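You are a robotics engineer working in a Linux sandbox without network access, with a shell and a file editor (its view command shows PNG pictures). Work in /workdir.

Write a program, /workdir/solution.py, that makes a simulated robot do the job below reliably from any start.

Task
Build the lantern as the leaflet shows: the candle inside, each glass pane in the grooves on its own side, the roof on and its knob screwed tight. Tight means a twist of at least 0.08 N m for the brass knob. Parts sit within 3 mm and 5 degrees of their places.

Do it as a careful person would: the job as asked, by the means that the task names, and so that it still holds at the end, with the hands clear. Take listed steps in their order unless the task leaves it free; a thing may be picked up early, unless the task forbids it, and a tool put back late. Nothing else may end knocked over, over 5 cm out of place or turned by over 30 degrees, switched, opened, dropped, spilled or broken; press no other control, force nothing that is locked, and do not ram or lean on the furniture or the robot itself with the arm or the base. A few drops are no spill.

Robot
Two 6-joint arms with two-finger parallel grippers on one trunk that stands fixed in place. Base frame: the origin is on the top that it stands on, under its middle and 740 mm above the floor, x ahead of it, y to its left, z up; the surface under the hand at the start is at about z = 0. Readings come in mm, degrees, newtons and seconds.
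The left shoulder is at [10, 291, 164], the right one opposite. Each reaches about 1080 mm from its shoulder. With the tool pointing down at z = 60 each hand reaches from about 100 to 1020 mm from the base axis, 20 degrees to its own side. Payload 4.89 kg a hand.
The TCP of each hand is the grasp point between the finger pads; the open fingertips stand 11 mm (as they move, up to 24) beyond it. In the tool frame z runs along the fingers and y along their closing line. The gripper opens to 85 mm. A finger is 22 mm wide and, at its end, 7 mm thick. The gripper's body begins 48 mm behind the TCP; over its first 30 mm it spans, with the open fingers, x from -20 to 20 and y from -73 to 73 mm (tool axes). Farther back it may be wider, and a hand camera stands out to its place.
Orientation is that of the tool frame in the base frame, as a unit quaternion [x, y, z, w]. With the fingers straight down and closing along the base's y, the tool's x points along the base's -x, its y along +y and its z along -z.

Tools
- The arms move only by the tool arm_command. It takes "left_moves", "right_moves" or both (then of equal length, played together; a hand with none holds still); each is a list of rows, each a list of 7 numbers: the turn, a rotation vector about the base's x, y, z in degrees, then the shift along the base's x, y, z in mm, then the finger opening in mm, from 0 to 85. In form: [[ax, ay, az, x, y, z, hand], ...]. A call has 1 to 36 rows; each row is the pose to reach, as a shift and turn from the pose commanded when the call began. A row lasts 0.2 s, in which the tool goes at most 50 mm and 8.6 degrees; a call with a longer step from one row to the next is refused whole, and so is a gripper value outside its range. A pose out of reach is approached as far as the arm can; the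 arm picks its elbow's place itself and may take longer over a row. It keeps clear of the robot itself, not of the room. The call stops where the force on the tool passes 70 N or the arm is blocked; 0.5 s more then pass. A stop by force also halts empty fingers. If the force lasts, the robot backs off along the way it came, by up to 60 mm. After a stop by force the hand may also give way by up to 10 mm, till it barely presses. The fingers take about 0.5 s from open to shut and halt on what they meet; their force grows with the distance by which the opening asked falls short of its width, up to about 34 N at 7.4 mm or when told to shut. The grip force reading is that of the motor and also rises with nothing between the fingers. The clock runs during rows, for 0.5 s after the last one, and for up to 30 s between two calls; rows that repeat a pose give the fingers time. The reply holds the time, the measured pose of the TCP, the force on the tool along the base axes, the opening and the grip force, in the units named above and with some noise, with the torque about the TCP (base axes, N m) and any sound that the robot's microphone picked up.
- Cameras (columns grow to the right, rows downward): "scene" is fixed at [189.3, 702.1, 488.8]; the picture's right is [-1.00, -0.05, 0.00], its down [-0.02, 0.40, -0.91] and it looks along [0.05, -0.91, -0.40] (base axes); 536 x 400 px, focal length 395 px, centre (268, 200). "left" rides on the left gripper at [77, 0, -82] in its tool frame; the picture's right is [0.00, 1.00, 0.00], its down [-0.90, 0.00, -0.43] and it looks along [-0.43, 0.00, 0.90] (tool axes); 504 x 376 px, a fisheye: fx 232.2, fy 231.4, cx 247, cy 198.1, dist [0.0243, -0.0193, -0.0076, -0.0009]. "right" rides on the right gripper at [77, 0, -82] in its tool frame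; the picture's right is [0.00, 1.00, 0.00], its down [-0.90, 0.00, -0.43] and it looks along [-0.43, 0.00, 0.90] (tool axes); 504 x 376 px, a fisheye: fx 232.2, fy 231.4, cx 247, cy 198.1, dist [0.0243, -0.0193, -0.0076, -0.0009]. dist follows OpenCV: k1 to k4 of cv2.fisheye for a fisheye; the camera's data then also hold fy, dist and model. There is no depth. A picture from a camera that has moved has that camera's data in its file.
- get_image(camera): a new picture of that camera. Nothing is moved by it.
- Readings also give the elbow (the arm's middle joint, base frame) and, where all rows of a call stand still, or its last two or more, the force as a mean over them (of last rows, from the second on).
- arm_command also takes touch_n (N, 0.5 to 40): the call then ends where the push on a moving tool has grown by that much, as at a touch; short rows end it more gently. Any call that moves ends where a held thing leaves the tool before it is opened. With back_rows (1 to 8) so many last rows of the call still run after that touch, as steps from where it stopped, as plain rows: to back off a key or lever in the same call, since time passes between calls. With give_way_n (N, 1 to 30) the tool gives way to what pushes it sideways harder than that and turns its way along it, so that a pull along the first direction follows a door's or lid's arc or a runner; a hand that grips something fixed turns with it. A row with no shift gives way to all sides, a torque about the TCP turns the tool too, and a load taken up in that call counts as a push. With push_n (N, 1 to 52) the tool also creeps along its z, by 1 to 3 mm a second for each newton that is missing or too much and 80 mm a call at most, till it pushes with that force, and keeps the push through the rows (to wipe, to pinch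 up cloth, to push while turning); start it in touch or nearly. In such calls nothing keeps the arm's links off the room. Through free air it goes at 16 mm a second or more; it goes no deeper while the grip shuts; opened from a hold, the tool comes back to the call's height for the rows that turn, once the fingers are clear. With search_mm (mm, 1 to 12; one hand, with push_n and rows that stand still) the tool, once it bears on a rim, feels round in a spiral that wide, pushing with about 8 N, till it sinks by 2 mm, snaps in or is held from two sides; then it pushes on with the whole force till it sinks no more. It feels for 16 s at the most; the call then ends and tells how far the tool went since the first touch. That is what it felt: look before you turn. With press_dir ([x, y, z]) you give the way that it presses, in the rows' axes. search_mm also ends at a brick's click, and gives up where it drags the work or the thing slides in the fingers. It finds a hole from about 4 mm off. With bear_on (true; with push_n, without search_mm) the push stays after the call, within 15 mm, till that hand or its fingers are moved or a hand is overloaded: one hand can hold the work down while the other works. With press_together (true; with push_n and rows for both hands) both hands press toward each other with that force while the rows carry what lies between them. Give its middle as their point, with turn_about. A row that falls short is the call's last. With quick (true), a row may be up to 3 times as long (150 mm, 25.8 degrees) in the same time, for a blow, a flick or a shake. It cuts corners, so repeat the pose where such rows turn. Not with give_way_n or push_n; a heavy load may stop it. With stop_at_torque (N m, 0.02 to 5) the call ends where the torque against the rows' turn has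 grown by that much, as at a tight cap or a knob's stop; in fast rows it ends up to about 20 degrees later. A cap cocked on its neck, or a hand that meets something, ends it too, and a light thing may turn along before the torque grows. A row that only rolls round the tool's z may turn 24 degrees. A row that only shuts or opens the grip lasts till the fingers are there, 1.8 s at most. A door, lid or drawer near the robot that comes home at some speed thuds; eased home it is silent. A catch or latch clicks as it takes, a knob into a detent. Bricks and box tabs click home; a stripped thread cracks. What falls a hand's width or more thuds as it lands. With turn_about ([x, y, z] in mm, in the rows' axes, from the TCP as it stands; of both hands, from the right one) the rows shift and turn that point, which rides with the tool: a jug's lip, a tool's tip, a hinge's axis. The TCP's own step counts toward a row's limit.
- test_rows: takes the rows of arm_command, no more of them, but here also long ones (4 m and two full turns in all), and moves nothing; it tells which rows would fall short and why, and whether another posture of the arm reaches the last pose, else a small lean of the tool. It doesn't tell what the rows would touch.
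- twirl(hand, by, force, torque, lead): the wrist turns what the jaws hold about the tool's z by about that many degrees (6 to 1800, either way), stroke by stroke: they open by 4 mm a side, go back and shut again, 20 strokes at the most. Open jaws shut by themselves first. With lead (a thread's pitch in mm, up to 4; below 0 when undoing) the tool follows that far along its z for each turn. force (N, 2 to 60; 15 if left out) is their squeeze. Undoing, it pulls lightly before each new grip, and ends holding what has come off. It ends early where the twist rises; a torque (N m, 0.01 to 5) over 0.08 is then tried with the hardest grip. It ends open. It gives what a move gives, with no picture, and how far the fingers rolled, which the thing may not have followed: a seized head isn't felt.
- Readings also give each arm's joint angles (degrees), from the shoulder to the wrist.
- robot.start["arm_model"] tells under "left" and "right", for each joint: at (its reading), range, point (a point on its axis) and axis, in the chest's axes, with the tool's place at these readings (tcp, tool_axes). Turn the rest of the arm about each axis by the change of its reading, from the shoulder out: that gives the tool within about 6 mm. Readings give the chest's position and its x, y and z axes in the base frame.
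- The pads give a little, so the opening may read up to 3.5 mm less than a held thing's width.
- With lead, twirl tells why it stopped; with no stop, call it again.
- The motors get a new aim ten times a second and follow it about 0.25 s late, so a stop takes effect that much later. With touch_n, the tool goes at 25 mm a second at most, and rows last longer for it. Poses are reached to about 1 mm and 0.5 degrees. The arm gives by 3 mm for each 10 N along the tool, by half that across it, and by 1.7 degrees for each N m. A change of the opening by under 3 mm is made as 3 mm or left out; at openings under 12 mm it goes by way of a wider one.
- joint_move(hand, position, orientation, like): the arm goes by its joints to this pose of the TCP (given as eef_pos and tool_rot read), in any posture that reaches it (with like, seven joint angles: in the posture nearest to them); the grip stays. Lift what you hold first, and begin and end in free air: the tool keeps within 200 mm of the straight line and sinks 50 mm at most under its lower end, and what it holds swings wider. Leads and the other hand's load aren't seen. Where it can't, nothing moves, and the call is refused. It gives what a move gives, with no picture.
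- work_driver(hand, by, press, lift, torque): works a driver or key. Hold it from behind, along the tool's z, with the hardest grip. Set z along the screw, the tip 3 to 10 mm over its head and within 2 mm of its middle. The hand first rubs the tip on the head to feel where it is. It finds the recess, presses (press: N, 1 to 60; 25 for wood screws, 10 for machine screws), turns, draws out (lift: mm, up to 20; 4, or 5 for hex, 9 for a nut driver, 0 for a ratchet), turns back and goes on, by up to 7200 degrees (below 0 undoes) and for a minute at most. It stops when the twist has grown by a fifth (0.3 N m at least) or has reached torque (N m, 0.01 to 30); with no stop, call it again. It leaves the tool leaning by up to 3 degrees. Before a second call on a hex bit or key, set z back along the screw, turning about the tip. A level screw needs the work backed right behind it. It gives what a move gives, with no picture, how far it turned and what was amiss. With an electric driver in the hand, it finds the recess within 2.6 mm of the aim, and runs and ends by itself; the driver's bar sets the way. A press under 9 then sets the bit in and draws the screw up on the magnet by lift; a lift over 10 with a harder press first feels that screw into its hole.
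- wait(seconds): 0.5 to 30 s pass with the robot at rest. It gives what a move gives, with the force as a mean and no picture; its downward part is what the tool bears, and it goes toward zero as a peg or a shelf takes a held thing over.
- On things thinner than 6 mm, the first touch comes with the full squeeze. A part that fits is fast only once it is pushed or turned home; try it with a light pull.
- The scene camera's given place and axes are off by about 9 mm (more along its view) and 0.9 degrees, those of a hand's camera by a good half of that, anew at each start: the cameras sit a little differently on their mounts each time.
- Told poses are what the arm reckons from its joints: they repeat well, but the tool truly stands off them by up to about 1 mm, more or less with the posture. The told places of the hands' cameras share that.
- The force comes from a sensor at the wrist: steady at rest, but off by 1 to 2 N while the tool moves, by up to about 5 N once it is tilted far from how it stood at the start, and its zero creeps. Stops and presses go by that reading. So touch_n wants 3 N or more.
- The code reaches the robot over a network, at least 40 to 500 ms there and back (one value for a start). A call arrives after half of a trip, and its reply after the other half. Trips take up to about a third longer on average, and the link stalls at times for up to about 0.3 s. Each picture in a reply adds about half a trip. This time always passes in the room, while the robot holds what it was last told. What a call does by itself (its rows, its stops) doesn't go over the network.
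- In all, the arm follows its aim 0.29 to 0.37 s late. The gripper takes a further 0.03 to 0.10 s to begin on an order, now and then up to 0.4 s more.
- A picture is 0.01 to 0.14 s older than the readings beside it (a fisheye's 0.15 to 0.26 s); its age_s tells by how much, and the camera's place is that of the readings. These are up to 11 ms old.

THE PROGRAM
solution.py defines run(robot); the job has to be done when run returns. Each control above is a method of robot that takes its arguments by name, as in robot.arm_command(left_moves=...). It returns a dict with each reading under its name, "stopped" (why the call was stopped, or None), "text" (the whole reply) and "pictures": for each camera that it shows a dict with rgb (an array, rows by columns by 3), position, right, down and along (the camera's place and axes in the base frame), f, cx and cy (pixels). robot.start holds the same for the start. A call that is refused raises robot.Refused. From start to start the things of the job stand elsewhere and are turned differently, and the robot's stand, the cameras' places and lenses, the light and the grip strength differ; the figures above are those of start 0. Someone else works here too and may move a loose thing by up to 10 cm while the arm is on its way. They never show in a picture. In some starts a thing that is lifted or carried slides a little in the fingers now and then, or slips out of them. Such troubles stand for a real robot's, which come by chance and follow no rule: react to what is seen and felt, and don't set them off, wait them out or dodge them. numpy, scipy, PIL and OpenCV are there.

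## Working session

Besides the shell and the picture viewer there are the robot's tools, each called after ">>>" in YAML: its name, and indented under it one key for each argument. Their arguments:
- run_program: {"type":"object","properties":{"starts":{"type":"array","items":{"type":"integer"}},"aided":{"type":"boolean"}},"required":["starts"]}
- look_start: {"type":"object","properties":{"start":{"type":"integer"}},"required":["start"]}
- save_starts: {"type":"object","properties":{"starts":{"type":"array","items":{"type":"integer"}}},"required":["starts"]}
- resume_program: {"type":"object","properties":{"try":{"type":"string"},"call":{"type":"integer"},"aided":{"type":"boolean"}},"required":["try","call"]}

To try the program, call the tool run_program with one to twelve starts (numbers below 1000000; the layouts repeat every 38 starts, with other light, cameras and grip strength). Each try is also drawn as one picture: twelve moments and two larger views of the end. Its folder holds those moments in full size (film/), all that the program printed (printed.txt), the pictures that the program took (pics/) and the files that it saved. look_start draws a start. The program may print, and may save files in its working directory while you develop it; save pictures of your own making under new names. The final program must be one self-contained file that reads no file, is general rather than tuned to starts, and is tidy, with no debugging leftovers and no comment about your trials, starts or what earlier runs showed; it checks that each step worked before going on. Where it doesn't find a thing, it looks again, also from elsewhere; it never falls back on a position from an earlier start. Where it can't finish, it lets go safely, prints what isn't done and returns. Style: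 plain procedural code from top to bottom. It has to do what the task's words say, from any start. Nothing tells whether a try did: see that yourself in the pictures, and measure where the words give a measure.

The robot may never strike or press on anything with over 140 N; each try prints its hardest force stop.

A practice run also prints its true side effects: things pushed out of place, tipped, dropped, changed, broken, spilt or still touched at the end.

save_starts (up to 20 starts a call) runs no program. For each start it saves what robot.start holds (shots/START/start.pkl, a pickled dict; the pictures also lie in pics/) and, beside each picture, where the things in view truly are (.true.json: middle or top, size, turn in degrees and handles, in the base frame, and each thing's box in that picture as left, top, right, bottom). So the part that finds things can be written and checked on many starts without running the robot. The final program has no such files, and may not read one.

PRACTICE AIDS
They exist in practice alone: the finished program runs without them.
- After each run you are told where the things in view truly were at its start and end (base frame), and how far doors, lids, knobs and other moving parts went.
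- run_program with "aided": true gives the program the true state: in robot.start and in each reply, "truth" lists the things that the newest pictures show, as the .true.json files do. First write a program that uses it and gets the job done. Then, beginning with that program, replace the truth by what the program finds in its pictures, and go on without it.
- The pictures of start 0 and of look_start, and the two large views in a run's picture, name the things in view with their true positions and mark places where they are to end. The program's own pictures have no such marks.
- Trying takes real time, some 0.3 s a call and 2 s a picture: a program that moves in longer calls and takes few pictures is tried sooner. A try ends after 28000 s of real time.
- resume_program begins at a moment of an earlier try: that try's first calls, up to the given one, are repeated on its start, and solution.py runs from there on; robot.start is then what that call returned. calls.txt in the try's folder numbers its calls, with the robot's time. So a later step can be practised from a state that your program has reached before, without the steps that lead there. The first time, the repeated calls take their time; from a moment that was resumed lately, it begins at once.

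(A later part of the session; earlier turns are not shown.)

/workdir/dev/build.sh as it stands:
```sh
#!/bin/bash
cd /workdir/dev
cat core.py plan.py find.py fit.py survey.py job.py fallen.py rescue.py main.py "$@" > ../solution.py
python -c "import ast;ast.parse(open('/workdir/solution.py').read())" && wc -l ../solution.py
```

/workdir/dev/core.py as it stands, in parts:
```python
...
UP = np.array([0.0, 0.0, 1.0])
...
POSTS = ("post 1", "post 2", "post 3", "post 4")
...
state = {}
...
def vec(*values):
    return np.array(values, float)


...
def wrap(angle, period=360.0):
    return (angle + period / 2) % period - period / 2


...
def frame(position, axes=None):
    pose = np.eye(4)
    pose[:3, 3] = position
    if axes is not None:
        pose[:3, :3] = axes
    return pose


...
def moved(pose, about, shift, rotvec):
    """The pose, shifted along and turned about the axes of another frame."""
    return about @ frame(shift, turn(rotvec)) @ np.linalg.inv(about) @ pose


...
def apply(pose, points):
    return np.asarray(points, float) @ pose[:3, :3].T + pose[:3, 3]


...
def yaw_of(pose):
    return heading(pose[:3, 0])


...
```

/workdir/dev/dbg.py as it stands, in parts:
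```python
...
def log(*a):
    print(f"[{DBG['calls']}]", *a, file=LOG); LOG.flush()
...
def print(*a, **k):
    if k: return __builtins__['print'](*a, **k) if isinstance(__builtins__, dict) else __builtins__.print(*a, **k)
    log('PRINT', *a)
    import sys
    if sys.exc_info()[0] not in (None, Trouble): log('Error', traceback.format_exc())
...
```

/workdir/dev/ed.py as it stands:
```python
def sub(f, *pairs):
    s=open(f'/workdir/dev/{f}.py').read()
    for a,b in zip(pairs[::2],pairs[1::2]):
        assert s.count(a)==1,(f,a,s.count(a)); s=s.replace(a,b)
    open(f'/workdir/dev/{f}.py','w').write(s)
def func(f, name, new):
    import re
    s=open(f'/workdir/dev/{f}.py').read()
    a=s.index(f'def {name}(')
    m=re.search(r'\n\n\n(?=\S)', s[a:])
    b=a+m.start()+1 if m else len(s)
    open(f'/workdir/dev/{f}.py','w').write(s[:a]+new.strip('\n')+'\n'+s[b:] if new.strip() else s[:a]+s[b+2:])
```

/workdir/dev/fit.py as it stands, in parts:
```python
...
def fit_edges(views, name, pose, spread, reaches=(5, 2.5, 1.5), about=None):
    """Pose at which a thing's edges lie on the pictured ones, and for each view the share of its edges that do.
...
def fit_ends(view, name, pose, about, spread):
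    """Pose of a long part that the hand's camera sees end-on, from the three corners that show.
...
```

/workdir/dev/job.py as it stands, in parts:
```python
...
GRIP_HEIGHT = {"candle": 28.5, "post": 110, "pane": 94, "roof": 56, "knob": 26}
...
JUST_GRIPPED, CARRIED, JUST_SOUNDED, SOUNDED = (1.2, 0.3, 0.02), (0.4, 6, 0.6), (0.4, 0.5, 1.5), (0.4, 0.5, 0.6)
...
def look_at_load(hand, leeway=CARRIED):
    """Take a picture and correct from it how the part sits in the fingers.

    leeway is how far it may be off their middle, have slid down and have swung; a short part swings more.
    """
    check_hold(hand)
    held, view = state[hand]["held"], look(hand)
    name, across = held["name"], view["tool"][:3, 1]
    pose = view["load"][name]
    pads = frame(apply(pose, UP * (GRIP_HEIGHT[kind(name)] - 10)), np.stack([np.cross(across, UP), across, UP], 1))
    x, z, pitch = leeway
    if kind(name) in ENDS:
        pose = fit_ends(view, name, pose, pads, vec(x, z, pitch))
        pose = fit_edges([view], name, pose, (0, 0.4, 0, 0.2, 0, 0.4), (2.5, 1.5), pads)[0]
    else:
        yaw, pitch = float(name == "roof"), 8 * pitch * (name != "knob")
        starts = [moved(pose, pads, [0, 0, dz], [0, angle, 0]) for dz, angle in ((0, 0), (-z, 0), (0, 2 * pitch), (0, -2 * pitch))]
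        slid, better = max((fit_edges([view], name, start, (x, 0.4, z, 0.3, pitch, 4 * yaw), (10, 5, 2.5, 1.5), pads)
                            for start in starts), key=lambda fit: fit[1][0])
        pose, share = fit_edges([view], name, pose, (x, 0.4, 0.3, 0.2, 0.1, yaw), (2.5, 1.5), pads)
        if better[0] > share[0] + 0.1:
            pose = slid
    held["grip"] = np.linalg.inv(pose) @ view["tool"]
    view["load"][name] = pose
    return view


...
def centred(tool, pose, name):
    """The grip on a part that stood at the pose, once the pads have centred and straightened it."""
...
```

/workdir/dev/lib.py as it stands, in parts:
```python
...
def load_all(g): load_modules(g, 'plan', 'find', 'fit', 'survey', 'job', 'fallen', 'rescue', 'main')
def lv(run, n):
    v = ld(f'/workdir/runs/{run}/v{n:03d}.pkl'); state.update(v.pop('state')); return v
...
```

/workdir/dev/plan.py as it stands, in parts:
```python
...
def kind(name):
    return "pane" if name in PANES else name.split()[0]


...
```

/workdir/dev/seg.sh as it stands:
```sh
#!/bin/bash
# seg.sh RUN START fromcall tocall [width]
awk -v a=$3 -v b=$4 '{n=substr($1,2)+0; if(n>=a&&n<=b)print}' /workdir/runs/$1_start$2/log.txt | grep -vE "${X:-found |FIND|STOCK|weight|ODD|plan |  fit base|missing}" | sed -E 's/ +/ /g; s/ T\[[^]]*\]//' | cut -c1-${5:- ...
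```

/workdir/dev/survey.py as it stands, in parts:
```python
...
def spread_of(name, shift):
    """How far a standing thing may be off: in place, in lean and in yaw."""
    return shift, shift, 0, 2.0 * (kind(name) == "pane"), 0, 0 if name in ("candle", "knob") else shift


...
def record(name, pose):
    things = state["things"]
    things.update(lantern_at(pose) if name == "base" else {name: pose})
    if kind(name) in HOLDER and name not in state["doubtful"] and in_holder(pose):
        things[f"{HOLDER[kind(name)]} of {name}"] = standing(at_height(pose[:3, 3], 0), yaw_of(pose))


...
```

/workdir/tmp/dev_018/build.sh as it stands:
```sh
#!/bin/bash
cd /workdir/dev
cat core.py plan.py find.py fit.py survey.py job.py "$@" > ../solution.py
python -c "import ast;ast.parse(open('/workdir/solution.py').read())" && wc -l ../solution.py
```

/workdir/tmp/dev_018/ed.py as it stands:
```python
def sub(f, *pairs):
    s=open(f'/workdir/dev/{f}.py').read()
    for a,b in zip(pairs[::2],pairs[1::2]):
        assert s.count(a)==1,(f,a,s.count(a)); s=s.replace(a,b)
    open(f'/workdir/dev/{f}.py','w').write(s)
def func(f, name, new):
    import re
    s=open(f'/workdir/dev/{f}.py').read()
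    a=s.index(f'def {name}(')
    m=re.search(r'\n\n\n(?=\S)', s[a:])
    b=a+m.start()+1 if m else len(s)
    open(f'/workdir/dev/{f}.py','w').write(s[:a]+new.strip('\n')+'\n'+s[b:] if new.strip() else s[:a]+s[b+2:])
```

```bash
cd /workdir; X="found |grooves|plan " dev/seg.sh 060 213 270 425 200 | cut -c1-200
```

```text
[270] fit red v[51] s2 q[0.77] d[-0.02 -0.24 0. ] r[-0.13 -0. 0.03] [256.54 172.94 5.96] y77.05 l[ 0.75 -0.13] | err [ 1.2 -0.2 -0. ] yaw 0.1 tilt 2
[274] fit red v[51, 52] s4 q[0.7 0.46] d[-0.11 0.59 0. ] r[ 0.41 -0. -0.01] [255.95 172.97 5.97] y77.04 l[ 1.15 -0.22] | err [ 1. -0.2 -0. ] yaw 0.0 tilt 2
[274] fit red v[51, 52] s4 q[0.41 0.45] d[-0.44 -0.29 -0. ] r[1.89 0. 0.54] [252.83 173.35 6.01] y77.59 l[ 2.59 -0.54] | err [-0.7 -0.2 -0. ] yaw 0.6 tilt 2
[274] fit red v[51, 52] s4 q[0.53 0.78] d[-0.26 1.96 0. ] r[-0.96 0. 0.03] [258.47 172.24 5.93] y77.08 l[-0.18 0.09] | err [ 2.3 -0.7 -0.1] yaw 0.1 tilt 2
[274] fit red v[51, 52] s4 q[0.66 0.46] d[-0.23 0.31 0. ] r[ 0.26 0. -5.93] [256.21 172.75 5.96] y77.12 l[ 1.01 -0.17] | err [ 1.2 -0.4 -0. ] yaw 0.1 tilt 2
[274] fit red v[51, 52] s4 q[0.78 0.5 ] d[0.08 1.01 0. ] r[ 0.6 -0. 5.76] [255.61 173.35 5.97] y76.81 l[ 1.32 -0.29] | err [ 0.9 0.1 -0. ] yaw -0.2 tilt 2
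[274] fit red v[51, 52] s2 q[0.54 0.78] d[ 0.01 -0.02 0. ] r[-0.01 -0. -0.01] [258.49 172.24 5.93] y77.07 l[-0.19 0.09] | err [ 2.3 -0.7 -0.1] yaw 0.1 tilt 2
[277] weight -0.1
[281] ends red v53 d[-0.9 0. ] pitch 0.0 | err [-0.3 1.1 -0.1] yaw 0.5 tilt 0
[281] fit red v[53] s0 q[0.63] d[0.01 0.57 0.01] r[ 0.48 -0. -0.39] [257.66 173.27 5.96] y77.13 l[ 1. -0.16] | err [-0.4 1.1 -0.1] yaw 0.1 tilt 0
[283] weight 1.5
[283] PUT left grip [-0.47 0.21 94.36] y0.39 l[ 0.25 -0.48]
[287] ends red v54 d[0.1 1.2] pitch 0.0 | err [ 0.3 -0.2 1. ] yaw -0.0 tilt 0
[287] fit red v[54] s0 q[0.57] d[ 0.01 -1.17 0.01] r[-0.56 -0. 0.04] [279.09 3.8 163.05] y-173.96 l[ 0.15 -0.34] | err [0.2 0.5 1. ] yaw 0.0 tilt 0
[287] fit base v[54] s4 q[0.78] d[0.5 0.68 0. ] r[0. 0. 0.05] [220.76 -4.15 0. ] y5.97 l[0. 0.] | err [-0.2 0.9 -0. ] yaw -0.0 tilt 0
[291] ends red v55 d[ 0.1 -0.4] pitch 0.0 | err [-0.3 0.7 0.5] yaw 0.1 tilt 0
[291] fit red v[55] s0 q[0.67] d[ 0. -0.55 -0. ] r[-0.28 -0. 0.07] [223.55 -34.07 163.54] y-173.84 l[0.08 0.01] | err [-0.4 0.9 0.5] yaw 0.2 tilt 0
[291] fit base v[55] s1.0 q[0.86] d[0.1 0.18 0. ] r[ 0. 0. -0.02] [220.84 -3.96 0. ] y5.95 l[0. 0.] | err [-0.2 1. -0. ] yaw -0.1 tilt 0
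[291] fit post 3 v[55] s0.3 q[0.95] d[-0.04 0.15 0. ] r[-0.04 -0. -0.47] [270.12 -44.11 4. ] y95.48 l[-0.04 -0.01] | err [ 0.1 0.9 -0. ] yaw -0.5 tilt 0
[291] fit post 4 v[55] s0.3 q[0.96] d[-0.11 0.1 0. ] r[-0.09 0.1 -0.44] [180.63 -53.29 4. ] y5.50 l[0.09 0.1 ] | err [-0.3 0.8 -0. ] yaw -0.5 tilt 0
[303] peck red off [-0.6 0. ] -> above 0.5 l t509.8 p[226.2, -49.1, 116.1] F[0.4, 0.1, 0.9] gap 2.6
[309] shows red True 0.25699730671663334
[309] TAKE yellow cpu 69
[313] fit yellow v[57] s2 q[0.64] d[ 0.02 -0.02 0. ] r[-0.01 0. -0.02] [426.74 207.17 5.97] y94.34 l[-2.52 -0.22] | err [-3.6 1. -0.1] yaw -0.7 tilt 2
[317] fit yellow v[57, 58] s4 q[0.59 0.28] d[ 0.14 -0.7 0. ] r[-0.42 0. -0.07] [427.42 207.36 6. ] y94.27 l[-2.94 -0.25] | err [-3.3 1.1 -0.1] yaw -0.7 tilt 2
[317] fit yellow v[57, 58] s4 q[0.61 0.28] d[ 0.19 -4.66 -0. ] r[-0.41 0. -0.07] [427.38 207.41 6. ] y94.27 l[-2.94 -0.25] | err [-3.4 1.2 -0.1] yaw -0.7 tilt 2
[317] fit yellow v[57, 58] s4 q[0.54 0.61] d[-1.62 2.17 -0. ] r[1.27 0. 0.63] [428.68 205.69 6.05] y94.98 l[-1.26 -0.12] | err [-0.5 -0.4 0. ] yaw -0.0 tilt 2
[317] fit yellow v[57, 58] s4 q[0.35 0.42] d[ 0.15 -0.47 0. ] r[ 1.56 0. -4.01] [427.18 207.4 5.99] y96.33 l[-0.98 0. ] | err [-1.7 1.4 -0. ] yaw 1.3 tilt 2
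[317] fit yellow v[57, 58] s4 q[0.65 0.29] d[-0.48 -0.51 0. ] r[ 0.62 -0. 3.41] [427.24 206.68 5.99] y91.75 l[-1.9 -0.22] | err [-2.6 0.5 -0. ] yaw -3.2 tilt 2
[317] fit yellow v[57, 58] s2 q[0.59 0.59] d[-0.11 0.48 0. ] r[0.26 0. 0.03] [428.22 205.53 6.04] y95.01 l[-1. -0.1] | err [-0.7 -0.6 0. ] yaw 0.0 tilt 2
[320] weight -0.2
[324] ends yellow v59 d[-0.4 0. ] pitch 0.0 | err [ 0.2 -0.8 0. ] yaw 0.1 tilt 0
[324] fit yellow v[59] s0 q[0.66] d[-0. 0.73 -0. ] r[ 0.14 0. -0.09] [426.63 205.4 6.03] y95.04 l[-0.06 -0.28] | err [-0.4 -0.9 0. ] yaw 0.0 tilt 0
[326] weight 0.7
[326] PUT left grip [ 0.32 -0.5 94.17] y-179.91 l[-0.34 -0.14]
[330] ends yellow v60 d[ 0.1 -10.8] pitch 0.0 | err [0.5 0.4 1. ] yaw -0.0 tilt 1
[330] fit yellow v[60] s0 q[0.4] d[ 0. 0.18 -0. ] r[ 0.07 -0. 0.11] [227.09 -62.7 151.03] y-83.91 l[0.58 0.13] | err [0.6 0.4 1. ] yaw 0.1 tilt 1
[330] fit base v[60] s4 q[0.7] d[ 0.17 -0.5 0. ] r[0. 0. 0.1] [221.06 -4.45 0. ] y6.05 l[0. 0.] | err [ 0.1 0.6 -0. ] yaw 0.0 tilt 0
[334] ends yellow v61 d[0.1 0. ] pitch 0.0 | err [0.9 0.7 1.3] yaw 0.1 tilt 1
[334] fit yellow v[61] s0 q[0.62] d[ 0. 0.83 -0. ] r[ 0.02 -0. 0.06] [252.16 0.2 164.32] y-83.83 l[ 0.54 -0.4 ] | err [1.7 0.8 1.3] yaw 0.2 tilt 1
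[334] SOUND [ 0.02 -1.46 104.97] y179.91 l[-0.24 -0.24]
[340] ends yellow v62 d[0.1 0. ] pitch 0.1 | err [ 1.3 0.8 -0.9] yaw 0.2 tilt 1
[340] fit yellow v[62] s0 q[0.67] d[ 0.01 0.03 -0. ] r[ 0.11 -0. 0.72] [359.81 1.25 60.1 ] y-83.13 l[ 0.42 -0.53] | err [ 1.2 0.7 -0.9] yaw 0.9 tilt 1
[340] sounded [ -0.19 -1.28 106.19] y179.19 l[-0.12 -0.35] l t567.1 p[359.3, 0.3, 166.3] F[0.2, -0.2, -1.1] gap 2.6
[344] ends yellow v63 d[-0. 0.] pitch 0.0 | err [2. 1. 1.9] yaw 1.3 tilt 0
[344] fit yellow v[63] s0 q[0.73] d[ 0.01 0.63 -0. ] r[ 0.09 -0. 0.34] [252.48 -1.31 163.89] y-83.36 l[0.03 0.44] | err [2.5 1.1 1.9] yaw 1.6 tilt 0
[344] fit base v[63] s1.0 q[0.79] d[0.07 0.06 0. ] r[ 0. 0. -0.17] [221.13 -4.38 0. ] y5.88 l[0. 0.] | err [ 0.1 0.6 -0. ] yaw -0.1 tilt 0
[344] fit post 2 v[63] s0.3 q[0.63] d[ 0.15 -0.19 0. ] r[ 0.03 -0.02 0.65] [261.11 45.17 4. ] y-173.48 l[0.02 0.03] | err [ 0.1 0.2 -0. ] yaw 0.5 tilt 0
[344] fit post 3 v[63] s0.3 q[1.] d[0.1 0.14 0. ] r[-0.03 -0. 0.36] [270.35 -44.45 4. ] y96.24 l[-0.03 -0. ] | err [-0.7 0.5 -0. ] yaw 0.2 tilt 0
[350] peck yellow off [0.6 0.6] -> above 22.8 l t594.0 p[264.6, 1.4, 151.0] F[0.4, 0.2, -1.7] gap 2.6
[351] EXTRA arm_command {'heard': 'thud'}
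[355] ends yellow v64 d[0.1 0. ] pitch -0.1 | err [2. 0.5 1.9] yaw 1.1 tilt 1
[355] fit yellow v[64] s0 q[0.55] d[ 0.01 0.31 -0. ] r[ 0.18 -0. 0.46] [227. -65.77 162.88] y-83.47 l[0.12 0.34] | err [2.1 0.5 1.9] yaw 1.5 tilt 1
[355] fit base v[64] s4 q[0.19] d[ 1.31 -0.67 0. ] r[ 0. 0. -1.17] [222.5 -4.91 0. ] y4.71 l[0. 0.] | err [ 1.5 -13.9 -0. ] yaw -5.3 tilt 0
[355] PRINT At the yellow: the base is not where it was.
[355] STOCK l t603.8 p[225.5, -65.0, 269.1] F[0.2, 0.0, -0.7] gap 2.6 yellow
[372] FIND [65, 66, 67, 68]
[372] missing ['yellow']
[372] PUT left grip [ -0.34 -1.69 106.21] y178.39 l[-0.19 -0.62]
[376] ends yellow v69 d[ 0. -14.4] pitch -0.1 | err [ 2.7 0.2 -6.2] yaw 1.8 tilt 1
[376] fit yellow v[69] s0 q[0.65] d[-0. -0.06 0. ] r[ 0.04 -0. -0. ] [229.33 -50.12 148.78] y-80.18 l[0.25 0.31] | err [ 2.6 0.2 -6.2] yaw 1.8 tilt 1
[376] fit base v[69] s4 q[0.78] d[ 0.8 -0.64 0. ] r[0. 0. 0.13] [221.06 9.85 0. ] y9.88 l[0. 0.] | err [ 0.1 0.9 -0. ] yaw -0.1 tilt 0
[380] ends yellow v70 d[0.1 0. ] pitch -0.1 | err [ 1.8 0.3 -6.2] yaw 1.8 tilt 1
[380] fit yellow v[70] s0 q[0.82] d[-0.01 -0.15 0. ] r[ 0.02 -0. -0.16] [250.46 13.86 164.78] y-80.34 l[0.19 0.41] | err [ 1.6 0.2 -6.2] yaw 1.7 tilt 1
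[380] SOUND [ -0.32 -1.44 120.6 ] y178.55 l[-0.34 -0.68]
[387] ends yellow v71 d[-0.1 0. ] pitch 0.1 | err [ 2.2 0.2 -0. ] yaw 1.7 tilt 1
[387] fit yellow v[71] s0 q[0.87] d[-0.01 -0.27 0. ] r[-0.13 0. -0.08] [358.75 -1.01 60. ] y-80.36 l[0.29 0.16] | err [2. 0.1 0. ] yaw 1.6 tilt 1
[387] sounded [ -0.24 -1.42 114.39] y178.63 l[-0.21 -0.56] l t660.1 p[357.9, -0.7, 174.4] F[0.4, -0.3, -0.8] gap 2.6
[391] ends yellow v72 d[0.1 0. ] pitch 0.0 | err [ 1.7 0. -0.1] yaw 1.1 tilt 1
[391] fit yellow v[72] s0 q[0.79] d[-0. 0.03 -0. ] r[ 0.09 -0. -0.11] [250.25 16.27 163.89] y-80.01 l[ 0.43 -0.26] | err [ 1.7 0. -0.1] yaw 1.0 tilt 1
[391] fit base v[72] s1.0 q[0.8] d[ 0.18 -0.14 0. ] r[ 0. 0. -0.25] [221.27 9.75 0. ] y9.62 l[0. 0.] | err [ 0.3 0.7 -0. ] yaw -0.4 tilt 0
[391] fit post 3 v[72] s0.3 q[0.92] d[0.11 0.07 0. ] r[0.01 0.03 0.44] [273.07 -27. 4. ] y100.07 l[0. 0.03] | err [ 0.1 0. -0. ] yaw 0.1 tilt 0
[391] fit post 2 v[72] s0.3 q[0.55] d[ 0. -0.24 0. ] r[ 0.01 -0.01 0.32] [258.07 61.87 4. ] y-170.06 l[0.01 0.01] | err [ 1.1 0.9 -0. ] yaw -0.1 tilt 0
[403] peck yellow off [ 1.2 -1. ] -> above 21.7 l t694.1 p[264.3, 18.1, 158.1] F[0.1, 0.0, -3.7] gap 2.6
[408] ends yellow v73 d[0. 0.] pitch -0.0 | err [ 2.7 -4. -0.9] yaw 1.8 tilt 7
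[408] fit yellow v[73] s0 q[0.84] d[-0. 0.02 -0. ] r[-0.04 0. -0.15] [230.56 -50.11 163.1 ] y-80.40 l[0.17 0.08] | err [ 2.7 -4. -0.9] yaw 1.6 tilt 7
[408] fit base v[73] s4 q[0.45] d[1.34 3.48 0. ] r[0. 0. 2.59] [222.01 13.4 0. ] y12.22 l[0. 0.] | err [ 2. -5.6 -0. ] yaw 0.2 tilt 0
[412] ends yellow v74 d[-0.1 0. ] pitch 0.1 | err [ 2.8 -3.6 -0.2] yaw 1.3 tilt 7
[412] fit yellow v[74] s0 q[0.76] d[ 0.01 0.52 -0.01] r[ 0.06 -0. 0.16] [252.04 19.34 164.79] y-77.58 l[0.22 0.12] | err [ 3.2 -3.5 -0.2] yaw 1.4 tilt 7
[412] SOUND [ -0.3 -1.75 114.39] y178.74 l[-0.11 -0.68]
[418] ends yellow v75 d[0. 0.] pitch -0.0 | err [ 3.2 -3.3 -4.1] yaw 1.4 tilt 7
[418] fit yellow v[75] s0 q[0.91] d[ 0. -0.03 0. ] r[0.04 0. 0.34] [358.97 39.62 59.89] y-77.24 l[0.19 0.12] | err [ 3.2 -3.3 -4.1] yaw 1.8 tilt 7
[418] sounded [ -0.31 -1.64 118.08] y178.39 l[-0.12 -0.71] l t721.1 p[357.7, 39.8, 178.0] F[-0.3, -0.1, -1.4] gap 2.6
[422] ends yellow v76 d[-0.1 0. ] pitch 0.0 | err [ 2.7 -3.2 -4.1] yaw 1.3 tilt 7
[422] fit yellow v[76] s0 q[0.84] d[ 0. 0.12 -0. ] r[ 0.11 -0. -0.04] [251.78 20.72 163.9 ] y-77.73 l[-0.12 0.11] | err [ 2.7 -3.2 -4.1] yaw 1.3 tilt 7
[422] fit base v[76] s1.0 q[0.26] d[0.08 1.88 0. ] r[ 0. 0. -0.09] [221.7 15.25 0. ] y12.12 l[0. 0.] | err [ 1.7 -3.7 -0. ] yaw 0.1 tilt 0
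[422] PRINT At the yellow: the base is not where it was.
[422] STOCK l t725.8 p[250.0, 20.8, 282.0] F[0.3, -0.4, -1.2] gap 2.6 yellow
```

```bash
cd /workdir/dev; nproc; cat > pl.py <<'E'
from lib import *
import re, multiprocessing as mp
load_all(globals())
def cases():
    for f in sorted(glob.glob('/workdir/runs/0[456]*_start*/log.txt')):
        run=f.split('/')[-2]
        if run[:3] not in ('047','050','051','052','055','056','059','060'): continue
        last=None; n=0
        for l in open(f):
            if 'TAKE' in l: n=0
            m=re.search(r'ends (red|yellow|green|blue|post \d) v(\d+)',l)
            if m: last=(m.group(1),int(m.group(2))); n+=1
            if 'peck' in l and last:
                yield (run,*last,n,float(re.search(r'above (\S+)',l).group(1))); last=None
def work(c):
    run,name,n,k,above=c
    v=lv(run,n); T=v['truth']
    across=v['tool'][:3,1]; pose0=v['load'][name]
    pads=frame(apply(pose0,UP*(GRIP_HEIGHT[kind(name)]-10)),np.stack([np.cross(across,UP),across,UP],1))
    def near(nm,p): return min([t for t in T if t['name']==nm],key=lambda t:np.linalg.norm(p-t['centre']))
    base=fit_edges([v],'base',state['things']['base'],spread_of('base',1.0))[0]; record('base',base)
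    if kind(name)=='pane':
        es=[]
        for post in sorted(POSTS,key=lambda p:np.linalg.norm((state['things'][p]-pose0)[:2,3]))[:2]:
            p,_=fit_edges([v],post,state['things'][post],(0.3,0.3,0,0.25,0.25,1),(2,1.5)); c_=apply(p,65*UP)
            es.append(c_-near('grooved post',c_)['centre'])
        ref=np.mean(es,0)
    else: ref=apply(base,15*UP)-near('lantern base',base[:3,3])['centre']
    out=[]
    cen=v['tool']@np.linalg.inv(centred(v['tool'],pose0,name))
    for start,sp in ((pose0,(0,.4,0,.2,0,.4)),(cen,(0,.4,0,.2,0,.4)),(cen,None),(cen,(0,.2,0,.1,0,.2)),(cen,(0,.4,0,0.05,0,0.1))):
        p=fit_ends(v,name,start,pads,vec(*CARRIED))
        if sp: p=fit_edges([v],name,p,sp,(2.5,1.5),pads)[0]
        c_=apply(p,UP*(54 if kind(name)=='pane' else 65)); t=near('glass pane' if kind(name)=='pane' else 'grooved post',c_)
        out.append([((c_-t['centre'])-ref)@across,(c_-t['centre'])@across,wrap(yaw_of(p)-t['yaw'],90)-wrap(yaw_of(base)-near('lantern base',base[:3,3])['yaw'],90)*0])
    return c,np.array(out)
def safe(c):
    try: return work(c)
    except Exception as e: return None
if __name__=='__main__':
    cv2.setNumThreads(1)
    R=[r for r in mp.Pool().map(safe,list(cases())) if r]
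    pickle.dump(R,open('/workdir/tmp/pl.pkl','wb'))
    for nm in ('red','yellow','green','blue','post'):
        E=np.array([r[1] for r in R if r[0][1].startswith(nm)])
        print(nm,len(E))
        for k,t in enumerate(('as is','recentred','nominal','tight','shift only')):
            print(f'   {t:10} rel rms {np.sqrt((E[:,k,0]**2).mean()):.2f} p95 {np.percentile(abs(E[:,k,0]),95):.2f} max {abs(E[:,k,0]).max():.2f} | abs rms {np.sqrt((E[:,k,1]**2).mean()):.2f} | yaw rms {np.sqrt((E[:,k,2]**2).mean()):.2f} max {abs(E[:,k,2]).max():.2f}')
E
time OMP_NUM_THREADS=1 OPENBLAS_NUM_THREADS=1 PYTHONPATH=.:$PYTHONPATH python pl.py
```

```text
2
red 93
   as is      rel rms 0.75 p95 1.27 max 1.99 | abs rms 0.73 | yaw rms 0.66 max 1.51
   recentred  rel rms 0.61 p95 1.15 max 1.54 | abs rms 0.61 | yaw rms 0.37 max 1.05
   nominal    rel rms 0.48 p95 0.84 max 1.24 | abs rms 0.38 | yaw rms 0.30 max 0.59
   tight      rel rms 0.55 p95 1.06 max 1.34 | abs rms 0.54 | yaw rms 0.33 max 0.90
   shift only rel rms 0.63 p95 1.21 max 1.49 | abs rms 0.63 | yaw rms 0.30 max 0.62
yellow 97
   as is      rel rms 0.85 p95 1.56 max 2.83 | abs rms 0.84 | yaw rms 0.51 max 1.84
   recentred  rel rms 0.62 p95 1.07 max 1.56 | abs rms 0.53 | yaw rms 0.31 max 0.71
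   nominal    rel rms 0.45 p95 0.77 max 1.00 | abs rms 0.40 | yaw rms 0.30 max 0.52
   tight      rel rms 0.49 p95 0.86 max 1.03 | abs rms 0.44 | yaw rms 0.30 max 0.57
   shift only rel rms 0.53 p95 0.92 max 1.07 | abs rms 0.47 | yaw rms 0.29 max 0.50
green 93
   as is      rel rms 0.50 p95 0.90 max 1.10 | abs rms 0.59 | yaw rms 0.48 max 1.12
   recentred  rel rms 0.47 p95 0.85 max 0.90 | abs rms 0.57 | yaw rms 0.39 max 1.15
   nominal    rel rms 0.38 p95 0.69 max 0.88 | abs rms 0.42 | yaw rms 0.30 max 0.56
   tight      rel rms 0.44 p95 0.77 max 0.89 | abs rms 0.54 | yaw rms 0.34 max 0.86
   shift only rel rms 0.54 p95 0.88 max 1.19 | abs rms 0.66 | yaw rms 0.30 max 0.59
blue 99
   as is      rel rms 0.47 p95 0.83 max 1.41 | abs rms 0.52 | yaw rms 0.41 max 1.00
   recentred  rel rms 0.42 p95 0.79 max 1.35 | abs rms 0.50 | yaw rms 0.37 max 0.88
   nominal    rel rms 0.49 p95 0.96 max 1.27 | abs rms 0.43 | yaw rms 0.30 max 0.63
   tight      rel rms 0.41 p95 0.76 max 1.34 | abs rms 0.45 | yaw rms 0.32 max 0.68
   shift only rel rms 0.43 p95 0.77 max 1.48 | abs rms 0.50 | yaw rms 0.30 max 0.60
post 381
   as is      rel rms 0.54 p95 1.08 max 1.75 | abs rms 0.55 | yaw rms 0.49 max 1.51
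   recentred  rel rms 0.53 p95 1.03 max 1.72 | abs rms 0.53 | yaw rms 0.48 max 1.63
   nominal    rel rms 0.51 p95 1.03 max 1.56 | abs rms 0.41 | yaw rms 0.50 max 1.63
   tight      rel rms 0.51 p95 1.04 max 1.67 | abs rms 0.49 | yaw rms 0.48 max 1.66
   shift only rel rms 0.53 p95 1.04 max 1.73 | abs rms 0.53 | yaw rms 0.50 max 1.63
real	3m0.555s
user	5m8.801s
sys	0m45.733s
```

```bash
cd /workdir/dev; cat > pl2.py <<'E'
from lib import *
import re, multiprocessing as mp
load_all(globals())
TN={'candle':'battery candle','knob':'brass knob','roof':'copper roof'}; H={'candle':17,'knob':13,'roof':32}
def cases():
    for f in sorted(glob.glob('/workdir/runs/0[456]*_start*/log.txt')):
        run=f.split('/')[-2]
        if run[:3] not in ('052','055','056','059','060'): continue
        last=None; put=False
        for l in open(f):
            if 'PUT' in l: put=True
            m=re.search(r'fit (candle|roof|knob) v\[(\d+)\]',l)
            if m and put: last=(m.group(1),int(m.group(2)))
            if 'peck' in l:
                if last: yield (run,*last)
                last=None; put=False
def work(c):
    run,name,n=c
    v=lv(run,n); T=v['truth']
    across=v['tool'][:3,1]; pose0=v['load'][name]; ahead=np.cross(across,UP)
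    pads=frame(apply(pose0,UP*(GRIP_HEIGHT[kind(name)]-10)),np.stack([np.cross(across,UP),across,UP],1))
    def near(nm,p): return min([t for t in T if t['name']==nm],key=lambda t:np.linalg.norm(p-t['centre']))
    out=[]
    cen=v['tool']@np.linalg.inv(centred(v['tool'],pose0,name))
    for pose,y,r in ((pose0,0.4,1),(cen,0.4,1),(cen,0,0)):
        x,z,pitch=CARRIED
        yaw, pitch = float(name == "roof"), 8 * pitch * (name != "knob")
        starts = [moved(pose, pads, [0, 0, dz], [0, angle, 0]) for dz, angle in ((0, 0), (-z, 0), (0, 2 * pitch), (0, -2 * pitch))]
        slid, better = max((fit_edges([v], name, start, (x, y, z, 0.3*r, pitch, 4 * yaw), (10, 5, 2.5, 1.5), pads) for start in starts), key=lambda fit: fit[1][0])
        p, share = fit_edges([v], name, pose, (x, y, 0.3, 0.2*r, 0.1, yaw), (2.5, 1.5), pads)
        if better[0] > share[0] + 0.1: p = slid
        c_=apply(p,UP*H[name]); t=near(TN[name],c_); e=c_-t['centre']
        out.append([e@across,e@ahead,e[2],share[0]])
    return c,np.array(out)
def safe(c):
    try: return work(c)
    except Exception as e: return None
if __name__=='__main__':
    cv2.setNumThreads(1)
    R=[r for r in mp.Pool().map(safe,list(cases())) if r]
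    for nm in TN:
        E=np.array([r[1] for r in R if r[0][1].startswith(nm)])
        print(nm,len(E))
        for k,t in enumerate(('as is','recentred','nominal')):
            print(f'   {t:10} rms',np.sqrt((E[:,k]**2).mean(0)),'max',abs(E[:,k]).max(0))
E
python - <<'E'
from ed import *
sub('job','''        pose = fit_ends(view, name, pose, pads, vec(x, z, pitch))
        pose = fit_edges([view], name, pose, (0, 0.4, 0, 0.2, 0, 0.4), (2.5, 1.5), pads)[0]
''','''        pose = fit_ends(view, name, pose, pads, vec(x, z, pitch))
''')
E
time OMP_NUM_THREADS=1 OPENBLAS_NUM_THREADS=1 PYTHONPATH=.:$PYTHONPATH python pl2.py
```

```text
candle 60
   as is      rms [0.59 0.64 0.61 0.79] max [1.27 1.59 2.17 0.89]
   recentred  rms [0.56 0.64 0.63 0.79] max [1.23 1.58 2.17 0.89]
   nominal    rms [0.44 0.7  0.59 0.68] max [1.41 1.75 2.17 0.84]
knob 58
   as is      rms [0.58 1.07 1.13 0.6 ] max [1.23 2.44 2.96 0.85]
   recentred  rms [0.49 1.08 1.09 0.59] max [1.08 2.5  2.87 0.84]
   nominal    rms [0.37 1.1  1.17 0.51] max [1.03 2.51 2.82 0.76]
roof 58
   as is      rms [0.54 0.6  1.44 0.91] max [1.12 1.3  3.88 1.  ]
   recentred  rms [0.53 0.6  1.44 0.9 ] max [1.17 1.3  3.82 1.  ]
   nominal    rms [0.41 0.62 1.46 0.78] max [1.42 1.23 4.12 0.98]
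real	0m57.518s
user	1m50.887s
sys	0m1.247s
```

```bash
cd /workdir; dev/build.sh dbg.py
```

```text
1963 ../solution.py
```

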